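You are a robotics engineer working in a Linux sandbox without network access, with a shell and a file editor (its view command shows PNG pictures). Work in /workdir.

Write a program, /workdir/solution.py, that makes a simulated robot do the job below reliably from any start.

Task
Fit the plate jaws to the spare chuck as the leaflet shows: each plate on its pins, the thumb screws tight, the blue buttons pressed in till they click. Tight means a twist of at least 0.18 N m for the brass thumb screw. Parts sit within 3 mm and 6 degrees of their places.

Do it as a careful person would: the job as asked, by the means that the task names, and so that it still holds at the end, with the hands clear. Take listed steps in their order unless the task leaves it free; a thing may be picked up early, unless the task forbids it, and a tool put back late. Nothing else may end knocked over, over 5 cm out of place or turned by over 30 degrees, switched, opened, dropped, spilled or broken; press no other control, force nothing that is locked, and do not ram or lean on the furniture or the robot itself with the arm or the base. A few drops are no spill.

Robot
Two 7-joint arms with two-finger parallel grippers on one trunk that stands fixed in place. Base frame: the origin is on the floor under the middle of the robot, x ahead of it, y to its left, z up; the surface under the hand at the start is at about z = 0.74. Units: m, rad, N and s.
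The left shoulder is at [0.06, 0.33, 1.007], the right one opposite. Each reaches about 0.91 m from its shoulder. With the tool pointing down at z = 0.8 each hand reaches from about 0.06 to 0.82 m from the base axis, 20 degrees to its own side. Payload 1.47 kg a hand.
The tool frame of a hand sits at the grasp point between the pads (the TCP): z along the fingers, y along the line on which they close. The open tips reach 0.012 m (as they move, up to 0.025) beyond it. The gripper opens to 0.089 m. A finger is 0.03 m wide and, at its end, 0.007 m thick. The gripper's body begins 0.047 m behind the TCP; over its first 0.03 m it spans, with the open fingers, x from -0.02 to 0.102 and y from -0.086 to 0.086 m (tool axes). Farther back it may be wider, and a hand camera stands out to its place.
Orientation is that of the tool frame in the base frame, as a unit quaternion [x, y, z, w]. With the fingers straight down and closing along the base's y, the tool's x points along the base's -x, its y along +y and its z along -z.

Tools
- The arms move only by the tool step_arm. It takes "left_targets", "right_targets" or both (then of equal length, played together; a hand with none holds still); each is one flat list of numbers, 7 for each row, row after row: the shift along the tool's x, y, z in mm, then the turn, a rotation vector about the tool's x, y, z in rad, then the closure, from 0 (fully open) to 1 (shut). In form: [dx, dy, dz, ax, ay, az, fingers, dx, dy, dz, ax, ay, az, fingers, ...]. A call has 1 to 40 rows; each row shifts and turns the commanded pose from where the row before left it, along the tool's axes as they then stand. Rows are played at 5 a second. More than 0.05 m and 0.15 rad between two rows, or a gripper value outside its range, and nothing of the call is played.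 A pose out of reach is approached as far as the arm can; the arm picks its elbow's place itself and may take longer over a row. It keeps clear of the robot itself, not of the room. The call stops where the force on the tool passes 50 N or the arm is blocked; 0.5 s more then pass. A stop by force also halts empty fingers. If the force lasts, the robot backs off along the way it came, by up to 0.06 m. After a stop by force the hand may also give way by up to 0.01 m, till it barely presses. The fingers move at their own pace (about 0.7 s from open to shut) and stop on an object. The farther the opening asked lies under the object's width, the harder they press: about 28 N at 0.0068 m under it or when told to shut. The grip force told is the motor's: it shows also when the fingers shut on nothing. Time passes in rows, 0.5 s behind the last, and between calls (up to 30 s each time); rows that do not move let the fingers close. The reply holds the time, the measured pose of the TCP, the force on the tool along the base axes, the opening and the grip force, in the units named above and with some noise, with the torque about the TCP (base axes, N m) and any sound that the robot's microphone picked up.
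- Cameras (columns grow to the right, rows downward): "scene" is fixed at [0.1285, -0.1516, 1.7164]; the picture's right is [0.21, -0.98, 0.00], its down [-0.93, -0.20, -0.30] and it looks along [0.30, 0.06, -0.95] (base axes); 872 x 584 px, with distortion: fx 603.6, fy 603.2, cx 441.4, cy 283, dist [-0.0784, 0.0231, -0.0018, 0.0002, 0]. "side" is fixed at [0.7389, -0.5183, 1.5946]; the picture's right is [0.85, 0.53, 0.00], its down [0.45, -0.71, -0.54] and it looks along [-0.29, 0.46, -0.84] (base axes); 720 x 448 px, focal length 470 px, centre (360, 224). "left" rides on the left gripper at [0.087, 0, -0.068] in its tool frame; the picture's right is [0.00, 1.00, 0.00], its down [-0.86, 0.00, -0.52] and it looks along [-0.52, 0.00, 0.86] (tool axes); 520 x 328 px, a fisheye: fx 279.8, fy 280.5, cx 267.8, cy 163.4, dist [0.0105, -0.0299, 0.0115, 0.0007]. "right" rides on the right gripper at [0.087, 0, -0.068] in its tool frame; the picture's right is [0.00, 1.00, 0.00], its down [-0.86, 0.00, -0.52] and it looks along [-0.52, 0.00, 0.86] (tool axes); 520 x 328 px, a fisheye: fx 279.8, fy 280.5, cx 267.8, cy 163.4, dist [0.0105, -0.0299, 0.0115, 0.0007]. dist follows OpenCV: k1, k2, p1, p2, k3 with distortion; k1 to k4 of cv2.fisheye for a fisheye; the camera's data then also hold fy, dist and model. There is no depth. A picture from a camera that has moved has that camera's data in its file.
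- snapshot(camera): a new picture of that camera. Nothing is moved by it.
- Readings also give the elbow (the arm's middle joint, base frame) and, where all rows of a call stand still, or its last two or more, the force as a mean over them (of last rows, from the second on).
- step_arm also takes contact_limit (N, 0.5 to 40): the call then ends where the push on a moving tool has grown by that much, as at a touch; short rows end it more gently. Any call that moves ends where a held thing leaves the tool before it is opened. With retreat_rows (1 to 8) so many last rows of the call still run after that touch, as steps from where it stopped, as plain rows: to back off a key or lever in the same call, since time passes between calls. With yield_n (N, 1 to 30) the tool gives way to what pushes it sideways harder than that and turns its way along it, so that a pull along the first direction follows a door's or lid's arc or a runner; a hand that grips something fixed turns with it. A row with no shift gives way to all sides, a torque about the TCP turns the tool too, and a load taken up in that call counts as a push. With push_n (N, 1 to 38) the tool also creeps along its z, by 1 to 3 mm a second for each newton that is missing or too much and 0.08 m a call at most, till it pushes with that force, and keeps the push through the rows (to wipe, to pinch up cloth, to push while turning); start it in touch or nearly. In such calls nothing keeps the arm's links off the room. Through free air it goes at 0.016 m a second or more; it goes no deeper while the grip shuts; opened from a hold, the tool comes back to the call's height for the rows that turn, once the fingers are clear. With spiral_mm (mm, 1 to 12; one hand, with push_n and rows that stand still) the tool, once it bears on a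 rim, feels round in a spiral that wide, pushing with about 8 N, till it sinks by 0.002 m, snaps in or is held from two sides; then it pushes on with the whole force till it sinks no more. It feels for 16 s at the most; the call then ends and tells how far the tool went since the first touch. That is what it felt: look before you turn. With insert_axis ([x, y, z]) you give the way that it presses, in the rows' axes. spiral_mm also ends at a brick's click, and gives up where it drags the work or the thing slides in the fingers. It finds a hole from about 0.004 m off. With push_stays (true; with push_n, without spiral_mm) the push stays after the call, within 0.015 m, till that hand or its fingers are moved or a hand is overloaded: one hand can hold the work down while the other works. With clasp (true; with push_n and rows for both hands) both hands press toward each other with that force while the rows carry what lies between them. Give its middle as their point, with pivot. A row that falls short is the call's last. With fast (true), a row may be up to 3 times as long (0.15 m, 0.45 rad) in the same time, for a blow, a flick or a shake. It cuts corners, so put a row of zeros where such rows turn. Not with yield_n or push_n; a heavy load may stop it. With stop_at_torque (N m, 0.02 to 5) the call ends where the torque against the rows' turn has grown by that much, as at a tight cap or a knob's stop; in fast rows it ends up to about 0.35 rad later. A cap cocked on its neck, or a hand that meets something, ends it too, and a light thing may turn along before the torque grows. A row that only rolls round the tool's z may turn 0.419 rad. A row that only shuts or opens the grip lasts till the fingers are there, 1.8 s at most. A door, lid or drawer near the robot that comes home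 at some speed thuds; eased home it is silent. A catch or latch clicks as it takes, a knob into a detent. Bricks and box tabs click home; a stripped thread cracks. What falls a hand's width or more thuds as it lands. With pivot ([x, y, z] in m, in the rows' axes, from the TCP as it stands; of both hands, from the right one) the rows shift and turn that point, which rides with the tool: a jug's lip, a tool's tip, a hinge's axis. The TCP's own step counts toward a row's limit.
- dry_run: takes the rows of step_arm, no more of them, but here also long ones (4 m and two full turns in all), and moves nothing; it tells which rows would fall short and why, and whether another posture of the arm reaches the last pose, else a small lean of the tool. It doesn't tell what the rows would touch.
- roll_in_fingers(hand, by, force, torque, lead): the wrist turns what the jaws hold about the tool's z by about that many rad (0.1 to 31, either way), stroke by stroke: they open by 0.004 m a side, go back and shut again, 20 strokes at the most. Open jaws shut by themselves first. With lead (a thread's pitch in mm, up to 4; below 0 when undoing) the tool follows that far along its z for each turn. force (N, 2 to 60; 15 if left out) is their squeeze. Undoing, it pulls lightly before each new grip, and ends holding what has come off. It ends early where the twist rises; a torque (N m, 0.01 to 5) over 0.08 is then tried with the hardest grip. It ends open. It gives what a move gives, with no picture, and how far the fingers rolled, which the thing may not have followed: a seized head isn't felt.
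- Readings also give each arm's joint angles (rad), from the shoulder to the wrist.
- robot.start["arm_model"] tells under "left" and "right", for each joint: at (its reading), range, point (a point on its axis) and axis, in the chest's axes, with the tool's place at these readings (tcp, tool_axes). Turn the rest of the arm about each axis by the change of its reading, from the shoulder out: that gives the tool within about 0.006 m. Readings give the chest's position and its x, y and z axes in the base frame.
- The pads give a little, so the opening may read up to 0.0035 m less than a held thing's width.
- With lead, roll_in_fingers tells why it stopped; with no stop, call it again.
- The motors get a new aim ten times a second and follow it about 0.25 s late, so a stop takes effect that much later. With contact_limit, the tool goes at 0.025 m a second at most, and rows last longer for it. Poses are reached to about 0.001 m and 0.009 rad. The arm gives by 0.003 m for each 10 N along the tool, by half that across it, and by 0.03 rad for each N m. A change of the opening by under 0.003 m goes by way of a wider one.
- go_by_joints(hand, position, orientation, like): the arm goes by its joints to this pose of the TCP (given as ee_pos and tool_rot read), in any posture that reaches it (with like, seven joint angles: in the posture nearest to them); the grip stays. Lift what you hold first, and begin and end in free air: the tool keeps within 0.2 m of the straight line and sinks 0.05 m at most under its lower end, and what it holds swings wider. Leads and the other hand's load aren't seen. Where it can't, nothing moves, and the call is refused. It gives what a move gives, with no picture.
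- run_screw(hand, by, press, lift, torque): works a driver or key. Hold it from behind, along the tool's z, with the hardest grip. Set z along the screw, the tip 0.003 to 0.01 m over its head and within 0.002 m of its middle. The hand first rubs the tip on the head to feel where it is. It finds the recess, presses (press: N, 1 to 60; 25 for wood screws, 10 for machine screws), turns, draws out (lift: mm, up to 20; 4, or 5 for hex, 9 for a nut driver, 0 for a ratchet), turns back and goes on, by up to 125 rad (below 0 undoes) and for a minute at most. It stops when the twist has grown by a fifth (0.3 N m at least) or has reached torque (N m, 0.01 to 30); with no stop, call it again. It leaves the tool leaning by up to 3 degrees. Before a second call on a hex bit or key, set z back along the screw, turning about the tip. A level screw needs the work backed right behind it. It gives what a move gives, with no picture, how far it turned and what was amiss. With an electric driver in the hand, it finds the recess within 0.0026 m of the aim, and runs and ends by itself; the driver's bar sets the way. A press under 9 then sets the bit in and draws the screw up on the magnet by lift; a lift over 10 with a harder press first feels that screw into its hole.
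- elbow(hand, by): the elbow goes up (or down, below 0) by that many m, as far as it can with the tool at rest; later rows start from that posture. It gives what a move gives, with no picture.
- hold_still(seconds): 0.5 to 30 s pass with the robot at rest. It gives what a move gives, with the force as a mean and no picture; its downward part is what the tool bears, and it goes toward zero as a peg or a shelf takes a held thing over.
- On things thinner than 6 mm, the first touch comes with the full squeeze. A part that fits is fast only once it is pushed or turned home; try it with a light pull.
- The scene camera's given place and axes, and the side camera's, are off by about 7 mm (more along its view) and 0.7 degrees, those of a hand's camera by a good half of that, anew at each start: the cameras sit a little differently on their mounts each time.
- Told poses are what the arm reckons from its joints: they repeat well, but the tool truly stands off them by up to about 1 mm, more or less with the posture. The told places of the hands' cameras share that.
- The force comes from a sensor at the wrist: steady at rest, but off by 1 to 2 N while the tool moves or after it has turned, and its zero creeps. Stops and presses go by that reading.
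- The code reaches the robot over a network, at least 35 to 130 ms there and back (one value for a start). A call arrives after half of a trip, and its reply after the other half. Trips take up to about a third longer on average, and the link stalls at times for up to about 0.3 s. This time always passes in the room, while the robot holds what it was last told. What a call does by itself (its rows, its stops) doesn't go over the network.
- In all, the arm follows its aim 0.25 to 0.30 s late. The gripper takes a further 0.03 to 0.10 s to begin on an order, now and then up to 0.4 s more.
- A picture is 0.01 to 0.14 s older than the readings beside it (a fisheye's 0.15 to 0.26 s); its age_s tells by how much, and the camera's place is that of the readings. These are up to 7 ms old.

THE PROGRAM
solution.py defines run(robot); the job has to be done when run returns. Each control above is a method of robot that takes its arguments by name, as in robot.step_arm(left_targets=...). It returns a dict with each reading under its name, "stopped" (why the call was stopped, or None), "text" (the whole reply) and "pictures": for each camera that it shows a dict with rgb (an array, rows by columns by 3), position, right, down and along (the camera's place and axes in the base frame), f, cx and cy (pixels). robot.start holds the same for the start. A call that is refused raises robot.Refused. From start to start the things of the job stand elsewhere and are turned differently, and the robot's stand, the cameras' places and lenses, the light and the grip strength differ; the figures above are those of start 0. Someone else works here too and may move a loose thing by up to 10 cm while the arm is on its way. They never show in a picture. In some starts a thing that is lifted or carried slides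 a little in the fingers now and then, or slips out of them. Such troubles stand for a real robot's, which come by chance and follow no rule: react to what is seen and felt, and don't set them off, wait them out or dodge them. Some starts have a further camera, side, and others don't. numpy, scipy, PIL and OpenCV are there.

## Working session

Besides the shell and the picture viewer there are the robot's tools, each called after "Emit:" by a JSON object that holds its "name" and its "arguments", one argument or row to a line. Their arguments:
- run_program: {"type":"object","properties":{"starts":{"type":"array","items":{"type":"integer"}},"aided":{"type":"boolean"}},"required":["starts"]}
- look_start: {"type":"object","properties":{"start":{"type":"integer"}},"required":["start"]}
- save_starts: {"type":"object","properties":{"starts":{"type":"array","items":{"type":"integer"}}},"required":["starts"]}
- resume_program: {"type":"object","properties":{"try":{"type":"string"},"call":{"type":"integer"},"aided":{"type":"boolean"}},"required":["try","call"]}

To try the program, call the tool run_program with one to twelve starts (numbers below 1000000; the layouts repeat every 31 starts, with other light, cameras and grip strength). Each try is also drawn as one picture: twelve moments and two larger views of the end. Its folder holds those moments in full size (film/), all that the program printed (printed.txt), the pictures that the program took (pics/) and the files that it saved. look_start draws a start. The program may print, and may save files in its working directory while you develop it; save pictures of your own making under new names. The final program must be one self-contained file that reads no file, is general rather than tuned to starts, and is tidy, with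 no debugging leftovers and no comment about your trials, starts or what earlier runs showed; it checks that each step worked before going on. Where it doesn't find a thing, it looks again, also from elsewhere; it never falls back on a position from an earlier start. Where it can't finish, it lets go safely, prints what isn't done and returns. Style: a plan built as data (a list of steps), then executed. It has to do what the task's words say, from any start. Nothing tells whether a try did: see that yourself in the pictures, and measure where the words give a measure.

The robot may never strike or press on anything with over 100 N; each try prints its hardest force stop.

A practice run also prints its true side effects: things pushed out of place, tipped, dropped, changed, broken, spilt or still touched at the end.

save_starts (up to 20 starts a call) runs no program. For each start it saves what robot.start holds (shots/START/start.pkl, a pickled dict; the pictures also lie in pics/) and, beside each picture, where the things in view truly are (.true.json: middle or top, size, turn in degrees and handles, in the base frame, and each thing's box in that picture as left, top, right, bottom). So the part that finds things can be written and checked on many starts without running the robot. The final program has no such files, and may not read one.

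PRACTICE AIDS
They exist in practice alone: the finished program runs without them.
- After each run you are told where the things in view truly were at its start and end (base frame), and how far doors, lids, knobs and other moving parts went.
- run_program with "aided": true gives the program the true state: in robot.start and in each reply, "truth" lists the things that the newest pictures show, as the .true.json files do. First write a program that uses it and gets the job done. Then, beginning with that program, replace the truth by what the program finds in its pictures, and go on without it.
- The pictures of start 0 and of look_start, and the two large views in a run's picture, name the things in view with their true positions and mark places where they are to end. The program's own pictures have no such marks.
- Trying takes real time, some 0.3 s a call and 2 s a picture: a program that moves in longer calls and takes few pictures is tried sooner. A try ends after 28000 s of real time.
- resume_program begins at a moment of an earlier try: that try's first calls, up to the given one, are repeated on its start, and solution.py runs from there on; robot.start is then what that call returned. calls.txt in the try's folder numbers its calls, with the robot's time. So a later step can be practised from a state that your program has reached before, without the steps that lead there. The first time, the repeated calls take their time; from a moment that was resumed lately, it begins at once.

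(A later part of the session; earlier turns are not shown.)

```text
Done: run down the thumb screw of the far plate
Done: run down the thumb screw of the near plate
Done: tighten the thumb screw of the right plate
Done: tighten the thumb screw of the left plate
Done: tighten the thumb screw of the far plate
Done: tighten the thumb screw of the near plate
Done: set button 1 into the far plate
Done: set button 2 into the far plate
Done: set button 1 into the right plate
Done: set button 2 into the right plate
Done: press button 2 of the right plate till it clicks
Done: set button 1 into the left plate
Done: set button 2 into the left plate
Done: press button 2 of the left plate till it clicks
Done: set button 1 into the near plate
Done: set button 2 into the near plate
Done: press button 2 of the near plate till it clicks
Done: look the work over
Done: take the hands clear

start 1003: the program ran to its end; ended at 909 s after 476 calls; force stops 0; side effects: none; picture: runs/043_start1003/film.png
truly, at the start (base frame, m): aluminium jaw plate middle [0.323, 0.223, 0.765], turned -90.0 degrees; aluminium jaw plate middle [0.471, 0.223, 0.765], turned -90.0 degrees; aluminium jaw plate middle [0.323, 0.13, 0.765], turned -90.0 degrees; aluminium jaw plate middle [0.471, 0.13, 0.765], turned -90.0 degrees; brass thumb screw middle [0.248, -0.172, 0.769], turned -145.0 degrees; brass thumb screw middle [0.239, -0.253, 0.757], turned -101.0 degrees; brass thumb screw middle [0.447, -0.263, 0.774], turned 123.0 degrees; brass thumb screw middle [0.293, -0.294, 0.769], turned 59.0 degrees; blue rubber button middle [0.25, 0.069, 0.765], turned 48.0 degrees; blue rubber button middle [0.536, -0.146, 0.765], turned -83.0 degrees; blue rubber button middle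 [0.385, -0.292, 0.765], turned 145.0 degrees; blue rubber button middle [0.236, 0.005, 0.753], turned 127.0 degrees; blue rubber button middle [0.262, -0.104, 0.765], turned 143.0 degrees; blue rubber button middle [0.519, -0.023, 0.765], turned 173.0 degrees; blue rubber button middle [0.495, -0.27, 0.765], turned 106.0 degrees; blue rubber button middle [0.337, 0.077, 0.765], turned -76.0 degrees
truly, at the end (base frame, m): aluminium jaw plate middle [0.451, -0.023, 0.817], turned -5.0 degrees; aluminium jaw plate middle [0.317, -0.013, 0.817], turned 176.0 degrees; aluminium jaw plate middle [0.378, -0.085, 0.817], turned -95.0 degrees; aluminium jaw plate middle [0.39, 0.049, 0.817], turned 85.0 degrees; brass thumb screw middle [0.389, 0.036, 0.822], turned 180.0 degrees; brass thumb screw middle [0.438, -0.023, 0.822], turned -117.0 degrees; brass thumb screw middle [0.379, -0.072, 0.822], turned 115.0 degrees; brass thumb screw middle [0.33, -0.013, 0.822], turned 50.0 degrees; blue rubber button middle [0.426, 0.053, 0.827], turned 33.0 degrees; blue rubber button middle [0.414, -0.096, 0.827], turned -81.0 degrees; blue rubber button middle [0.312, 0.024, 0.827], turned -50.0 degrees; blue rubber button middle [0.354, 0.059, 0.827], turned -129.0 degrees; blue rubber button middle [0.342, -0.089, 0.827], turned -127.0 degrees; blue rubber button middle [0.456, -0.06, 0.827], turned -127.0 degrees; blue rubber button middle [0.307, -0.048, 0.827], turned 61.0 degrees; blue rubber button middle [0.462, 0.012, 0.827], turned -150.0 degrees
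Done: find the board
Done: find the plates, screws and buttons
Done: stand awkward screws and buttons in the racks
Done: set a plate on the pins of the right jaw
Done: set a plate on the pins of the left jaw
Done: set a plate on the pins of the far jaw
Done: set a plate on the pins of the near jaw
Done: set a thumb screw into the right plate
Done: set a thumb screw into the left plate
Done: set a thumb screw into the far plate
Done: set a thumb screw into the near plate
Done: run down the thumb screw of the right plate
Done: run down the thumb screw of the left plate
Done: run down the thumb screw of the far plate
Done: run down the thumb screw of the near plate
Done: tighten the thumb screw of the right plate
Done: tighten the thumb screw of the left plate
Done: tighten the thumb screw of the far plate
Done: tighten the thumb screw of the near plate
Done: set button 1 into the far plate
Done: press button 1 of the far plate till it clicks
Done: set button 2 into the far plate
Done: press button 2 of the far plate till it clicks
Done: set button 1 into the right plate
Done: set button 2 into the right plate
Done: set button 1 into the left plate
Done: set button 2 into the left plate
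Done: set button 1 into the near plate
Done: set button 2 into the near plate
Done: press button 2 of the near plate till it clicks
Done: look the work over
Done: take the hands clear

start 1004: the program ran to its end; ended at 1126 s after 566 calls; force stops 0; side effects: none; picture: runs/043_start1004/film.png
truly, at the start (base frame, m): aluminium jaw plate middle [0.323, 0.273, 0.765], turned -90.0 degrees; aluminium jaw plate middle [0.471, 0.273, 0.765], turned -90.0 degrees; aluminium jaw plate middle [0.323, 0.18, 0.765], turned -90.0 degrees; aluminium jaw plate middle [0.471, 0.18, 0.765], turned -90.0 degrees; brass thumb screw middle [0.266, 0.095, 0.769], turned -45.0 degrees; brass thumb screw middle [0.252, -0.141, 0.769], turned -51.0 degrees; brass thumb screw middle [0.286, -0.244, 0.769], turned -14.0 degrees; brass thumb screw middle [0.529, -0.212, 0.774], turned -136.0 degrees; blue rubber button middle [0.226, -0.062, 0.749], turned -111.0 degrees; blue rubber button middle [0.499, 0.029, 0.765], turned -19.0 degrees; blue rubber button middle [0.406, -0.256, 0.753], turned -47.0 degrees; blue rubber button middle [0.346, -0.254, 0.753], turned -110.0 degrees; blue rubber button middle [0.251, -0.192, 0.765], turned -46.0 degrees; blue rubber button middle [0.227, 0.031, 0.749], turned -95.0 degrees; blue rubber button middle [0.497, 0.078, 0.765], turned 159.0 degrees; blue rubber button middle [0.286, -0.014, 0.765], turned -75.0 degrees
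truly, at the end (base frame, m): aluminium jaw plate middle [0.319, 0.043, 0.817], turned 173.0 degrees; aluminium jaw plate middle [0.453, 0.026, 0.817], turned -7.0 degrees; aluminium jaw plate middle [0.394, 0.101, 0.817], turned 83.0 degrees; aluminium jaw plate middle [0.378, -0.031, 0.817], turned -97.0 degrees; brass thumb screw middle [0.379, -0.019, 0.822], turned -43.0 degrees; brass thumb screw middle [0.392, 0.089, 0.822], turned -95.0 degrees; brass thumb screw middle [0.439, 0.028, 0.822], turned -35.0 degrees; brass thumb screw middle [0.332, 0.042, 0.822], turned 106.0 degrees; blue rubber button middle [0.43, 0.104, 0.827], turned -126.0 degrees; blue rubber button middle [0.456, -0.01, 0.827], turned -34.0 degrees; blue rubber button middle [0.307, 0.008, 0.827], turned -77.0 degrees; blue rubber button middle [0.316, 0.079, 0.827], turned -95.0 degrees; blue rubber button middle [0.359, 0.113, 0.827], turned -46.0 degrees; blue rubber button middle [0.413, -0.043, 0.827], turned 81.0 degrees; blue rubber button middle [0.465, 0.061, 0.827], turned 174.0 degrees; blue rubber button middle [0.341, -0.035, 0.827], turned -90.0 degrees
Done: find the board
Done: find the plates, screws and buttons
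Done: stand awkward screws and buttons in the racks
Done: set a plate on the pins of the right jaw
Done: set a plate on the pins of the left jaw
Done: set a plate on the pins of the far jaw
Done: set a plate on the pins of the near jaw
Done: set a thumb screw into the right plate
Done: set a thumb screw into the left plate
set a thumb screw into the far plate: the right arm was stopped in row 7 (right hand): the held thing left the tool; the commanded pose is now the measured one
Done: set a thumb screw into the far plate
Done: set a thumb screw into the near plate
Done: run down the thumb screw of the right plate
Done: run down the thumb screw of the left plate
Done: run down the thumb screw of the far plate
Done: run down the thumb screw of the near plate
Done: tighten the thumb screw of the right plate
Done: tighten the thumb screw of the left plate
Done: tighten the thumb screw of the far plate
Done: tighten the thumb screw of the near plate
Done: set button 1 into the far plate
Done: set button 2 into the far plate
Done: press button 2 of the far plate till it clicks
Done: set button 1 into the right plate
Done: press button 1 of the right plate till it clicks
Done: set button 2 into the right plate
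Done: set button 1 into the left plate
Done: press button 1 of the left plate till it clicks
Done: set button 2 into the left plate
Done: set button 1 into the near plate
Done: press button 1 of the near plate till it clicks
Done: set button 2 into the near plate
Done: press button 2 of the near plate till it clicks
Done: look the work over
Done: take the hands clear

start 1005: the program ran to its end; ended at 1139 s after 568 calls; force stops 0; side effects: none; picture: runs/043_start1005/film.png
truly, at the start (base frame, m): aluminium jaw plate middle [0.323, 0.223, 0.765], turned -90.0 degrees; aluminium jaw plate middle [0.471, 0.223, 0.765], turned -90.0 degrees; aluminium jaw plate middle [0.323, 0.13, 0.765], turned -90.0 degrees; aluminium jaw plate middle [0.471, 0.13, 0.765], turned -90.0 degrees; brass thumb screw middle [0.231, -0.027, 0.757], turned 39.0 degrees; brass thumb screw middle [0.445, -0.235, 0.774], turned -90.0 degrees; brass thumb screw middle [0.422, -0.116, 0.769], turned -80.0 degrees; brass thumb screw middle [0.247, -0.105, 0.769], turned -108.0 degrees; blue rubber button middle [0.228, -0.157, 0.753], turned -124.0 degrees; blue rubber button middle [0.371, -0.11, 0.765], turned -90.0 degrees; blue rubber button middle [0.223, -0.242, 0.753], turned 82.0 degrees; blue rubber button middle [0.279, -0.289, 0.765], turned -86.0 degrees; blue rubber button middle [0.46, -0.31, 0.749], turned 169.0 degrees; blue rubber button middle [0.519, -0.057, 0.765], turned 26.0 degrees; blue rubber button middle [0.292, 0.003, 0.765], turned 119.0 degrees; blue rubber button middle [0.484, -0.115, 0.765], turned 133.0 degrees
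truly, at the end (base frame, m): aluminium jaw plate middle [0.451, -0.028, 0.817], turned -8.0 degrees; aluminium jaw plate middle [0.318, -0.009, 0.817], turned 172.0 degrees; aluminium jaw plate middle [0.394, 0.048, 0.817], turned 82.0 degrees; aluminium jaw plate middle [0.375, -0.085, 0.817], turned -99.0 degrees; brass thumb screw middle [0.392, 0.035, 0.822], turned 5.0 degrees; brass thumb screw middle [0.438, -0.026, 0.822], turned -98.0 degrees; brass thumb screw middle [0.331, -0.011, 0.822], turned -166.0 degrees; brass thumb screw middle [0.377, -0.072, 0.822], turned -143.0 degrees; blue rubber button middle [0.431, 0.05, 0.827], turned 41.0 degrees; blue rubber button middle [0.41, -0.098, 0.827], turned 180.0 degrees; blue rubber button middle [0.359, 0.061, 0.827], turned 67.0 degrees; blue rubber button middle [0.315, 0.028, 0.827], turned -131.0 degrees; blue rubber button middle [0.305, -0.044, 0.827], turned 157.0 degrees; blue rubber button middle [0.463, 0.007, 0.827], turned 71.0 degrees; blue rubber button middle [0.338, -0.087, 0.827], turned 149.0 degrees; blue rubber button middle [0.453, -0.064, 0.827], turned 5.0 degrees
Done: find the board
Done: find the plates, screws and buttons
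Done: stand awkward screws and buttons in the racks
Done: set a plate on the pins of the right jaw
set a plate on the pins of the left jaw: the left arm was stopped in row 5 (left hand): the held thing left the tool; the commanded pose is now the measured one
Done: set a plate on the pins of the left jaw
Done: set a plate on the pins of the far jaw
Done: set a plate on the pins of the near jaw
Done: set a thumb screw into the right plate
Done: set a thumb screw into the left plate
Done: set a thumb screw into the far plate
Done: set a thumb screw into the near plate
Done: run down the thumb screw of the right plate
Done: run down the thumb screw of the left plate
Done: run down the thumb screw of the far plate
Done: run down the thumb screw of the near plate
Done: tighten the thumb screw of the right plate
Done: tighten the thumb screw of the left plate
Done: tighten the thumb screw of the far plate
Done: tighten the thumb screw of the near plate
Done: set button 1 into the far plate
Done: set button 2 into the far plate
Done: press button 2 of the far plate till it clicks
Done: set button 1 into the right plate
Done: set button 2 into the right plate
Done: set button 1 into the left plate
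Done: press button 1 of the left plate till it clicks
Done: set button 2 into the left plate
Done: set button 1 into the near plate
Done: set button 2 into the near plate
Done: press button 2 of the near plate till it clicks
Done: look the work over
Done: take the hands clear

start 1006: the program ran to its end; ended at 1153 s after 567 calls; force stops 0; side effects: none; picture: runs/043_start1006/film.png
truly, at the start (base frame, m): aluminium jaw plate middle [0.523, 0.222, 0.765], turned -90.0 degrees; aluminium jaw plate middle [0.671, 0.222, 0.765], turned -90.0 degrees; aluminium jaw plate middle [0.523, 0.129, 0.765], turned -90.0 degrees; aluminium jaw plate middle [0.671, 0.129, 0.765], turned -90.0 degrees; brass thumb screw middle [0.732, -0.063, 0.769], turned 36.0 degrees; brass thumb screw middle [0.609, -0.302, 0.757], turned 39.0 degrees; brass thumb screw middle [0.432, -0.189, 0.757], turned -55.0 degrees; brass thumb screw middle [0.71, -0.116, 0.769], turned -70.0 degrees; blue rubber button middle [0.665, -0.107, 0.765], turned 178.0 degrees; blue rubber button middle [0.508, -0.29, 0.765], turned 62.0 degrees; blue rubber button middle [0.485, -0.254, 0.77], turned -90.0 degrees; blue rubber button middle [0.727, -0.001, 0.765], turned -10.0 degrees; blue rubber button middle [0.588, -0.202, 0.77], turned 38.0 degrees; blue rubber button middle [0.457, -0.061, 0.765], turned -61.0 degrees; blue rubber button middle [0.421, -0.133, 0.749], turned 118.0 degrees; blue rubber button middle [0.488, -0.006, 0.765], turned 11.0 degrees
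truly, at the end (base frame, m): aluminium jaw plate middle [0.518, -0.012, 0.817], turned 177.0 degrees; aluminium jaw plate middle [0.652, -0.018, 0.817], turned -3.0 degrees; aluminium jaw plate middle [0.582, -0.083, 0.817], turned -93.0 degrees; aluminium jaw plate middle [0.589, 0.052, 0.817], turned 86.0 degrees; brass thumb screw middle [0.588, 0.039, 0.822], turned 29.0 degrees; brass thumb screw middle [0.531, -0.012, 0.822], turned -60.0 degrees; brass thumb screw middle [0.639, -0.018, 0.822], turned -82.0 degrees; brass thumb screw middle [0.582, -0.069, 0.822], turned -159.0 degrees; blue rubber button middle [0.658, -0.055, 0.827], turned 178.0 degrees; blue rubber button middle [0.508, -0.29, 0.765], turned 62.0 degrees; blue rubber button middle [0.485, -0.254, 0.77], turned -90.0 degrees; blue rubber button middle [0.661, 0.017, 0.827], turned 51.0 degrees; blue rubber button middle [0.589, -0.202, 0.77], turned 38.0 degrees; blue rubber button middle [0.457, -0.061, 0.765], turned -61.0 degrees; blue rubber button middle [0.703, -0.234, 0.779], turned -123.0 degrees; blue rubber button middle [0.546, -0.088, 0.827], turned 10.0 degrees
Done: find the board
Done: find the plates, screws and buttons
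Done: stand awkward screws and buttons in the racks
Done: set a plate on the pins of the right jaw
Done: set a plate on the pins of the left jaw
Done: set a plate on the pins of the far jaw
Done: set a plate on the pins of the near jaw
Done: set a thumb screw into the right plate
Done: set a thumb screw into the left plate
Done: set a thumb screw into the far plate
Done: set a thumb screw into the near plate
Done: run down the thumb screw of the right plate
Done: run down the thumb screw of the left plate
Done: run down the thumb screw of the far plate
Done: run down the thumb screw of the near plate
Done: tighten the thumb screw of the right plate
Done: tighten the thumb screw of the left plate
Done: tighten the thumb screw of the far plate
Done: tighten the thumb screw of the near plate
Done: set button 1 into the far plate
Done: set button 2 into the far plate
Done: set button 1 into the right plate
press button 1 of the right plate till it clicks: a button does not click
Done: set button 1 into the right plate
press button 1 of the right plate till it clicks: a button does not click
Done: set button 1 into the right plate
press button 1 of the right plate till it clicks: a button does not click
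Done: set button 1 into the right plate
press button 1 of the right plate till it clicks: a button does not click
Done: set button 1 into the right plate
Not done:
  press button 1 of the right plate till it clicks
  set button 2 into the right plate
  press button 2 of the right plate till it clicks
  set button 1 into the left plate
  press button 1 of the left plate till it clicks
  set button 2 into the left plate
  press button 2 of the left plate till it clicks
  set button 1 into the near plate
  press button 1 of the near plate till it clicks
  set button 2 into the near plate
  press button 2 of the near plate till it clicks
  look the work over
  take the hands clear

start 1007: the program ran to its end; ended at 938 s after 475 calls; force stops 0; side effects: none; picture: runs/043_start1007/film.png
truly, at the start (base frame, m): aluminium jaw plate middle [0.323, 0.273, 0.765], turned -90.0 degrees; aluminium jaw plate middle [0.471, 0.273, 0.765], turned -90.0 degrees; aluminium jaw plate middle [0.323, 0.18, 0.765], turned -90.0 degrees; aluminium jaw plate middle [0.471, 0.18, 0.765], turned -90.0 degrees; brass thumb screw middle [0.254, 0.05, 0.769], turned 27.0 degrees; brass thumb screw middle [0.515, -0.086, 0.774], turned -121.0 degrees; brass thumb screw middle [0.401, -0.243, 0.769], turned -150.0 degrees; brass thumb screw middle [0.523, -0.008, 0.769], turned 70.0 degrees; blue rubber button middle [0.321, -0.238, 0.765], turned -160.0 degrees; blue rubber button middle [0.224, -0.063, 0.753], turned -96.0 degrees; blue rubber button middle [0.491, -0.225, 0.765], turned -3.0 degrees; blue rubber button middle [0.387, -0.057, 0.765], turned 172.0 degrees; blue rubber button middle [0.228, 0.004, 0.753], turned 111.0 degrees; blue rubber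 button middle [0.535, -0.141, 0.765], turned 131.0 degrees; blue rubber button middle [0.52, 0.044, 0.765], turned -168.0 degrees; blue rubber button middle [0.259, -0.255, 0.753], turned -107.0 degrees
truly, at the end (base frame, m): aluminium jaw plate middle [0.318, 0.036, 0.817], turned 179.0 degrees; aluminium jaw plate middle [0.453, 0.033, 0.817], turned -2.0 degrees; aluminium jaw plate middle [0.384, -0.033, 0.817], turned -91.0 degrees; aluminium jaw plate middle [0.387, 0.102, 0.817], turned 88.0 degrees; brass thumb screw middle [0.386, 0.088, 0.822], turned 25.0 degrees; brass thumb screw middle [0.384, -0.02, 0.822], turned -134.0 degrees; brass thumb screw middle [0.331, 0.036, 0.822], turned -137.0 degrees; brass thumb screw middle [0.439, 0.033, 0.822], turned 80.0 degrees; blue rubber button middle [0.311, 0.072, 0.827], turned 95.0 degrees; blue rubber button middle [0.351, 0.11, 0.827], turned -96.0 degrees; blue rubber button middle [0.42, -0.041, 0.827], turned 12.0 degrees; blue rubber button middle [0.348, -0.04, 0.827], turned 170.0 degrees; blue rubber button middle [0.423, 0.108, 0.827], turned -25.0 degrees; blue rubber button middle [0.461, 0.069, 0.827], turned 159.0 degrees; blue rubber button middle [0.459, -0.003, 0.827], turned -108.0 degrees; blue rubber button middle [0.309, 0.0, 0.827], turned -77.0 degrees
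Done: find the board
Done: find the plates, screws and buttons
Done: stand awkward screws and buttons in the racks
Done: set a plate on the pins of the right jaw
Done: set a plate on the pins of the left jaw
Done: set a plate on the pins of the far jaw
Done: set a plate on the pins of the near jaw
Done: set a thumb screw into the right plate
Done: set a thumb screw into the left plate
Done: set a thumb screw into the far plate
Done: set a thumb screw into the near plate
Done: run down the thumb screw of the right plate
Done: run down the thumb screw of the left plate
Done: run down the thumb screw of the far plate
Done: run down the thumb screw of the near plate
Done: tighten the thumb screw of the right plate
Done: tighten the thumb screw of the left plate
Done: tighten the thumb screw of the far plate
Done: tighten the thumb screw of the near plate
Done: set button 1 into the far plate
Done: set button 2 into the far plate
Done: set button 1 into the right plate
Done: set button 2 into the right plate
Done: press button 2 of the right plate till it clicks
Done: set button 1 into the left plate
Done: set button 2 into the left plate
Done: press button 2 of the left plate till it clicks
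Done: set button 1 into the near plate
Done: set button 2 into the near plate
Done: look the work over
Done: take the hands clear

start 1008: the program ran to its end; ended at 1061 s after 537 calls; force stops 0; side effects: none; picture: runs/043_start1008/film.png
truly, at the start (base frame, m): aluminium jaw plate middle [0.423, 0.223, 0.765], turned -90.0 degrees; aluminium jaw plate middle [0.571, 0.223, 0.765], turned -90.0 degrees; aluminium jaw plate middle [0.423, 0.13, 0.765], turned -90.0 degrees; aluminium jaw plate middle [0.571, 0.13, 0.765], turned -90.0 degrees; brass thumb screw middle [0.56, -0.118, 0.769], turned 26.0 degrees; brass thumb screw middle [0.632, -0.047, 0.769], turned 97.0 degrees; brass thumb screw middle [0.614, -0.096, 0.769], turned 69.0 degrees; brass thumb screw middle [0.356, -0.077, 0.769], turned 94.0 degrees; blue rubber button middle [0.326, -0.246, 0.749], turned 89.0 degrees; blue rubber button middle [0.586, -0.284, 0.765], turned 43.0 degrees; blue rubber button middle [0.499, -0.31, 0.749], turned 24.0 degrees; blue rubber button middle [0.328, 0.093, 0.753], turned -13.0 degrees; blue rubber button middle [0.417, 0.078, 0.765], turned -94.0 degrees; blue rubber button middle [0.359, -0.138, 0.77], turned 47.0 degrees; blue rubber button middle [0.369, 0.014, 0.765], turned -15.0 degrees; blue rubber button middle [0.599, 0.013, 0.765], turned 102.0 degrees
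truly, at the end (base frame, m): aluminium jaw plate middle [0.553, -0.019, 0.817], turned -4.0 degrees; aluminium jaw plate middle [0.418, -0.011, 0.817], turned 176.0 degrees; aluminium jaw plate middle [0.491, 0.052, 0.817], turned 86.0 degrees; aluminium jaw plate middle [0.481, -0.082, 0.817], turned -94.0 degrees; brass thumb screw middle [0.482, -0.069, 0.822], turned 82.0 degrees; brass thumb screw middle [0.49, 0.039, 0.822], turned 108.0 degrees; brass thumb screw middle [0.54, -0.019, 0.822], turned 53.0 degrees; brass thumb screw middle [0.432, -0.011, 0.822], turned 55.0 degrees; blue rubber button middle [0.517, -0.092, 0.827], turned 78.0 degrees; blue rubber button middle [0.409, -0.046, 0.827], turned 13.0 degrees; blue rubber button middle [0.445, -0.087, 0.827], turned -27.0 degrees; blue rubber button middle [0.527, 0.057, 0.827], turned 17.0 degrees; blue rubber button middle [0.455, 0.062, 0.827], turned -151.0 degrees; blue rubber button middle [0.413, 0.026, 0.827], turned 92.0 degrees; blue rubber button middle [0.563, 0.016, 0.827], turned 45.0 degrees; blue rubber button middle [0.558, -0.056, 0.827], turned 72.0 degrees
Done: find the board
Done: find the plates, screws and buttons
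Done: stand awkward screws and buttons in the racks
Done: set a plate on the pins of the right jaw
Done: set a plate on the pins of the left jaw
Done: set a plate on the pins of the far jaw
Done: set a plate on the pins of the near jaw
Done: set a thumb screw into the right plate
Done: set a thumb screw into the left plate
Done: set a thumb screw into the far plate
Done: set a thumb screw into the near plate
Done: run down the thumb screw of the right plate
Done: run down the thumb screw of the left plate
Done: run down the thumb screw of the far plate
Done: run down the thumb screw of the near plate
Done: tighten the thumb screw of the right plate
Done: tighten the thumb screw of the left plate
Done: tighten the thumb screw of the far plate
Done: tighten the thumb screw of the near plate
Done: set button 1 into the far plate
Done: set button 2 into the far plate
Done: set button 1 into the right plate
Done: set button 2 into the right plate
Done: set button 1 into the left plate
Done: set button 2 into the left plate
Done: set button 1 into the near plate
Done: set button 2 into the near plate
Done: look the work over
Done: take the hands clear

start 1009: the program ran to its end; ended at 1043 s after 536 calls; force stops 0; side effects: none; picture: runs/043_start1009/film.png
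truly, at the start (base frame, m): aluminium jaw plate middle [0.323, 0.273, 0.765], turned -90.0 degrees; aluminium jaw plate middle [0.471, 0.273, 0.765], turned -90.0 degrees; aluminium jaw plate middle [0.323, 0.18, 0.765], turned -90.0 degrees; aluminium jaw plate middle [0.471, 0.18, 0.765], turned -90.0 degrees; brass thumb screw middle [0.542, -0.191, 0.774], turned -84.0 degrees; brass thumb screw middle [0.445, -0.185, 0.774], turned -90.0 degrees; brass thumb screw middle [0.288, -0.249, 0.757], turned -25.0 degrees; brass thumb screw middle [0.508, 0.113, 0.769], turned -69.0 degrees; blue rubber button middle [0.502, 0.062, 0.765], turned 26.0 degrees; blue rubber button middle [0.384, -0.257, 0.753], turned -30.0 degrees; blue rubber button middle [0.248, -0.167, 0.765], turned 145.0 degrees; blue rubber button middle [0.29, -0.034, 0.765], turned -125.0 degrees; blue rubber button middle [0.44, -0.261, 0.749], turned 173.0 degrees; blue rubber button middle [0.43, -0.224, 0.765], turned 57.0 degrees; blue rubber button middle [0.49, 0.021, 0.765], turned 87.0 degrees; blue rubber button middle [0.498, -0.048, 0.765], turned 32.0 degrees
truly, at the end (base frame, m): aluminium jaw plate middle [0.317, 0.038, 0.817], turned 176.0 degrees; aluminium jaw plate middle [0.451, 0.029, 0.817], turned -4.0 degrees; aluminium jaw plate middle [0.389, 0.101, 0.817], turned 86.0 degrees; aluminium jaw plate middle [0.38, -0.034, 0.817], turned -94.0 degrees; brass thumb screw middle [0.38, -0.02, 0.822], turned -93.0 degrees; brass thumb screw middle [0.438, 0.03, 0.822], turned -100.0 degrees; brass thumb screw middle [0.33, 0.037, 0.822], turned -98.0 degrees; brass thumb screw middle [0.388, 0.087, 0.822], turned -104.0 degrees; blue rubber button middle [0.461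, 0.064, 0.827], turned 41.0 degrees; blue rubber button middle [0.312, 0.075, 0.827], turned -46.0 degrees; blue rubber button middle [0.425, 0.106, 0.827], turned -50.0 degrees; blue rubber button middle [0.343, -0.039, 0.827], turned -125.0 degrees; blue rubber button middle [0.307, 0.003, 0.827], turned -40.0 degrees; blue rubber button middle [0.353, 0.111, 0.827], turned -3.0 degrees; blue rubber button middle [0.415, -0.044, 0.827], turned 145.0 degrees; blue rubber button middle [0.456, -0.008, 0.827], turned 122.0 degrees
Done: find the board
Done: find the plates, screws and buttons
Done: stand awkward screws and buttons in the racks
Done: set a plate on the pins of the right jaw
Done: set a plate on the pins of the left jaw
Done: set a plate on the pins of the far jaw
Done: set a plate on the pins of the near jaw
Done: set a thumb screw into the right plate
Done: set a thumb screw into the left plate
Done: set a thumb screw into the far plate
Done: set a thumb screw into the near plate
Done: run down the thumb screw of the right plate
Done: run down the thumb screw of the left plate
Done: run down the thumb screw of the far plate
Done: run down the thumb screw of the near plate
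Done: tighten the thumb screw of the right plate
Done: tighten the thumb screw of the left plate
Done: tighten the thumb screw of the far plate
Done: tighten the thumb screw of the near plate
Done: set button 1 into the far plate
Done: set button 2 into the far plate
Done: set button 1 into the right plate
Done: set button 2 into the right plate
Done: set button 1 into the left plate
Done: set button 2 into the left plate
Done: set button 1 into the near plate
Done: press button 1 of the near plate till it clicks
set button 2 into the near plate: no button can be gripped where it lies
Done: set button 2 into the near plate
Done: look the work over
Done: take the hands clear

start 1010: the program ran to its end; ended at 1026 s after 510 calls; force stops 0; side effects: none; picture: runs/043_start1010/film.png
truly, at the start (base frame, m): aluminium jaw plate middle [0.373, 0.273, 0.765], turned -90.0 degrees; aluminium jaw plate middle [0.521, 0.273, 0.765], turned -90.0 degrees; aluminium jaw plate middle [0.373, 0.18, 0.765], turned -90.0 degrees; aluminium jaw plate middle [0.521, 0.18, 0.765], turned -90.0 degrees; brass thumb screw middle [0.422, -0.252, 0.757], turned 64.0 degrees; brass thumb screw middle [0.278, 0.004, 0.757], turned 121.0 degrees; brass thumb screw middle [0.553, -0.115, 0.774], turned -90.0 degrees; brass thumb screw middle [0.318, -0.049, 0.769], turned -139.0 degrees; blue rubber button middle [0.331, -0.267, 0.749], turned 134.0 degrees; blue rubber button middle [0.467, -0.264, 0.749], turned -7.0 degrees; blue rubber button middle [0.562, 0.019, 0.765], turned -77.0 degrees; blue rubber button middle [0.345, 0.11, 0.765], turned 174.0 degrees; blue rubber button middle [0.363, -0.059, 0.765], turned -67.0 degrees; blue rubber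 button middle [0.519, -0.063, 0.765], turned -27.0 degrees; blue rubber button middle [0.563, -0.053, 0.765], turned -14.0 degrees; blue rubber button middle [0.531, -0.236, 0.765], turned 133.0 degrees
truly, at the end (base frame, m): aluminium jaw plate middle [0.502, 0.027, 0.817], turned -6.0 degrees; aluminium jaw plate middle [0.368, 0.04, 0.817], turned 174.0 degrees; aluminium jaw plate middle [0.428, -0.033, 0.817], turned -96.0 degrees; aluminium jaw plate middle [0.441, 0.1, 0.817], turned 84.0 degrees; brass thumb screw middle [0.381, 0.039, 0.822], turned -23.0 degrees; brass thumb screw middle [0.44, 0.087, 0.822], turned 64.0 degrees; brass thumb screw middle [0.488, 0.028, 0.822], turned -120.0 degrees; brass thumb screw middle [0.429, -0.02, 0.822], turned -179.0 degrees; blue rubber button middle [0.406, 0.111, 0.827], turned -2.0 degrees; blue rubber button middle [0.364, 0.076, 0.827], turned -72.0 degrees; blue rubber button middle [0.513, 0.062, 0.827], turned -32.0 degrees; blue rubber button middle [0.478, 0.104, 0.827], turned 84.0 degrees; blue rubber button middle [0.392, -0.037, 0.827], turned -67.0 degrees; blue rubber button middle [0.506, -0.009, 0.827], turned 93.0 degrees; blue rubber button middle [0.463, -0.045, 0.827], turned 1.0 degrees; blue rubber button middle [0.357, 0.005, 0.827], turned 103.0 degrees
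Done: find the board
Done: find the plates, screws and buttons
Done: stand awkward screws and buttons in the racks
set a plate on the pins of the right jaw: the plate is no longer where it was
Done: set a plate on the pins of the right jaw
Done: set a plate on the pins of the left jaw
Done: set a plate on the pins of the far jaw
Done: set a plate on the pins of the near jaw
Done: set a thumb screw into the right plate
Done: set a thumb screw into the left plate
Done: set a thumb screw into the far plate
Done: set a thumb screw into the near plate
Done: run down the thumb screw of the right plate
Done: run down the thumb screw of the left plate
Done: run down the thumb screw of the far plate
Done: run down the thumb screw of the near plate
Done: tighten the thumb screw of the right plate
Done: tighten the thumb screw of the left plate
Done: tighten the thumb screw of the far plate
Done: tighten the thumb screw of the near plate
Done: set button 1 into the far plate
Done: set button 2 into the far plate
Done: press button 2 of the far plate till it clicks
Done: set button 1 into the right plate
Done: set button 2 into the right plate
Done: set button 1 into the left plate
Done: set button 2 into the left plate
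Done: set button 1 into the near plate
Done: press button 1 of the near plate till it clicks
Done: set button 2 into the near plate
Done: look the work over
Done: take the hands clear

start 1011: the program ran to its end; ended at 1175 s after 595 calls; force stops 0; side effects: none; picture: runs/043_start1011/film.png
truly, at the start (base frame, m): aluminium jaw plate middle [0.423, 0.223, 0.765], turned -90.0 degrees; aluminium jaw plate middle [0.571, 0.223, 0.765], turned -90.0 degrees; aluminium jaw plate middle [0.423, 0.13, 0.765], turned -90.0 degrees; aluminium jaw plate middle [0.571, 0.13, 0.765], turned -90.0 degrees; brass thumb screw middle [0.715, -0.223, 0.757], turned 4.0 degrees; brass thumb screw middle [0.528, -0.319, 0.757], turned -77.0 degrees; brass thumb screw middle [0.469, -0.114, 0.769], turned -115.0 degrees; brass thumb screw middle [0.614, -0.026, 0.769], turned 136.0 degrees; blue rubber button middle [0.367, -0.308, 0.753], turned -90.0 degrees; blue rubber button middle [0.349, -0.193, 0.765], turned -11.0 degrees; blue rubber button middle [0.37, -0.025, 0.765], turned -40.0 degrees; blue rubber button middle [0.473, -0.318, 0.753], turned 81.0 degrees; blue rubber button middle [0.636, -0.174, 0.765], turned 179.0 degrees; blue rubber button middle [0.437, -0.254, 0.77], turned -90.0 degrees; blue rubber button middle [0.357, 0.044, 0.765], turned -107.0 degrees; blue rubber button middle [0.322, -0.267, 0.753], turned -13.0 degrees
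truly, at the end (base frame, m): aluminium jaw plate middle [0.547, -0.032, 0.817], turned -10.0 degrees; aluminium jaw plate middle [0.415, -0.008, 0.817], turned 170.0 degrees; aluminium jaw plate middle [0.469, -0.086, 0.817], turned -100.0 degrees; aluminium jaw plate middle [0.492, 0.046, 0.817], turned 80.0 degrees; brass thumb screw middle [0.471, -0.073, 0.822], turned 82.0 degrees; brass thumb screw middle [0.428, -0.01, 0.822], turned -28.0 degrees; brass thumb screw middle [0.534, -0.029, 0.822], turned -179.0 degrees; brass thumb screw middle [0.49, 0.033, 0.822], turned 134.0 degrees; blue rubber button middle [0.401, -0.043, 0.827], turned -135.0 degrees; blue rubber button middle [0.458, 0.06, 0.827], turned -11.0 degrees; blue rubber button middle [0.56, 0.002, 0.827], turned -115.0 degrees; blue rubber button middle [0.548, -0.068, 0.827], turned 72.0 degrees; blue rubber button middle [0.432, -0.087, 0.827], turned 151.0 degrees; blue rubber button middle [0.503, -0.1, 0.827], turned -89.0 degrees; blue rubber button middle [0.529, 0.047, 0.827], turned -62.0 degrees; blue rubber button middle [0.414, 0.028, 0.827], turned 77.0 degrees
Done: find the board
Done: find the plates, screws and buttons
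Done: stand awkward screws and buttons in the racks
Done: set a plate on the pins of the right jaw
Done: set a plate on the pins of the left jaw
Done: set a plate on the pins of the far jaw
set a plate on the pins of the near jaw: the left arm was stopped in row 9 (left hand): the held thing left the tool; the commanded pose is now the measured one
Done: set a plate on the pins of the near jaw
Done: set a thumb screw into the right plate
Done: set a thumb screw into the left plate
Done: set a thumb screw into the far plate
Done: set a thumb screw into the near plate
Done: run down the thumb screw of the right plate
Done: run down the thumb screw of the left plate
Done: run down the thumb screw of the far plate
Done: run down the thumb screw of the near plate
Done: tighten the thumb screw of the right plate
Done: tighten the thumb screw of the left plate
Done: tighten the thumb screw of the far plate
Done: tighten the thumb screw of the near plate
Done: set button 1 into the far plate
Done: set button 2 into the far plate
Done: set button 1 into the right plate
Done: press button 1 of the right plate till it clicks
Done: set button 2 into the right plate
Done: set button 1 into the left plate
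Done: press button 1 of the left plate till it clicks
Done: set button 2 into the left plate
Done: set button 1 into the near plate
Done: press button 1 of the near plate till it clicks
Done: set button 2 into the near plate
Done: press button 2 of the near plate till it clicks
Done: look the work over
Done: take the hands clear
```

```bash
cd /workdir && ls && ls runs | tail -20 && md5sum solution.py && wc -l src/*.py
```

```text
build.sh
dev
pics
runs
shots
solution.py
src
start0
util.py
v
041_start55
041_start78
042_start4
042_start46
042_start59
042_start61
042_start67
042_start79
043_start1000
043_start1001
043_start1002
043_start1003
043_start1004
043_start1005
043_start1006
043_start1007
043_start1008
043_start1009
043_start1010
043_start1011
723d1bcd8d2dfecbf1645443a9b80357  solution.py
   255 src/a_head.py
   206 src/b_view.py
   269 src/c_arm.py
   150 src/d_terrain.py
   218 src/e_parts.py
    86 src/f_plates.py
   288 src/g_grips.py
   273 src/h_bench.py
   532 src/i_skills.py
    76 src/j_plan.py
  2353 total
```

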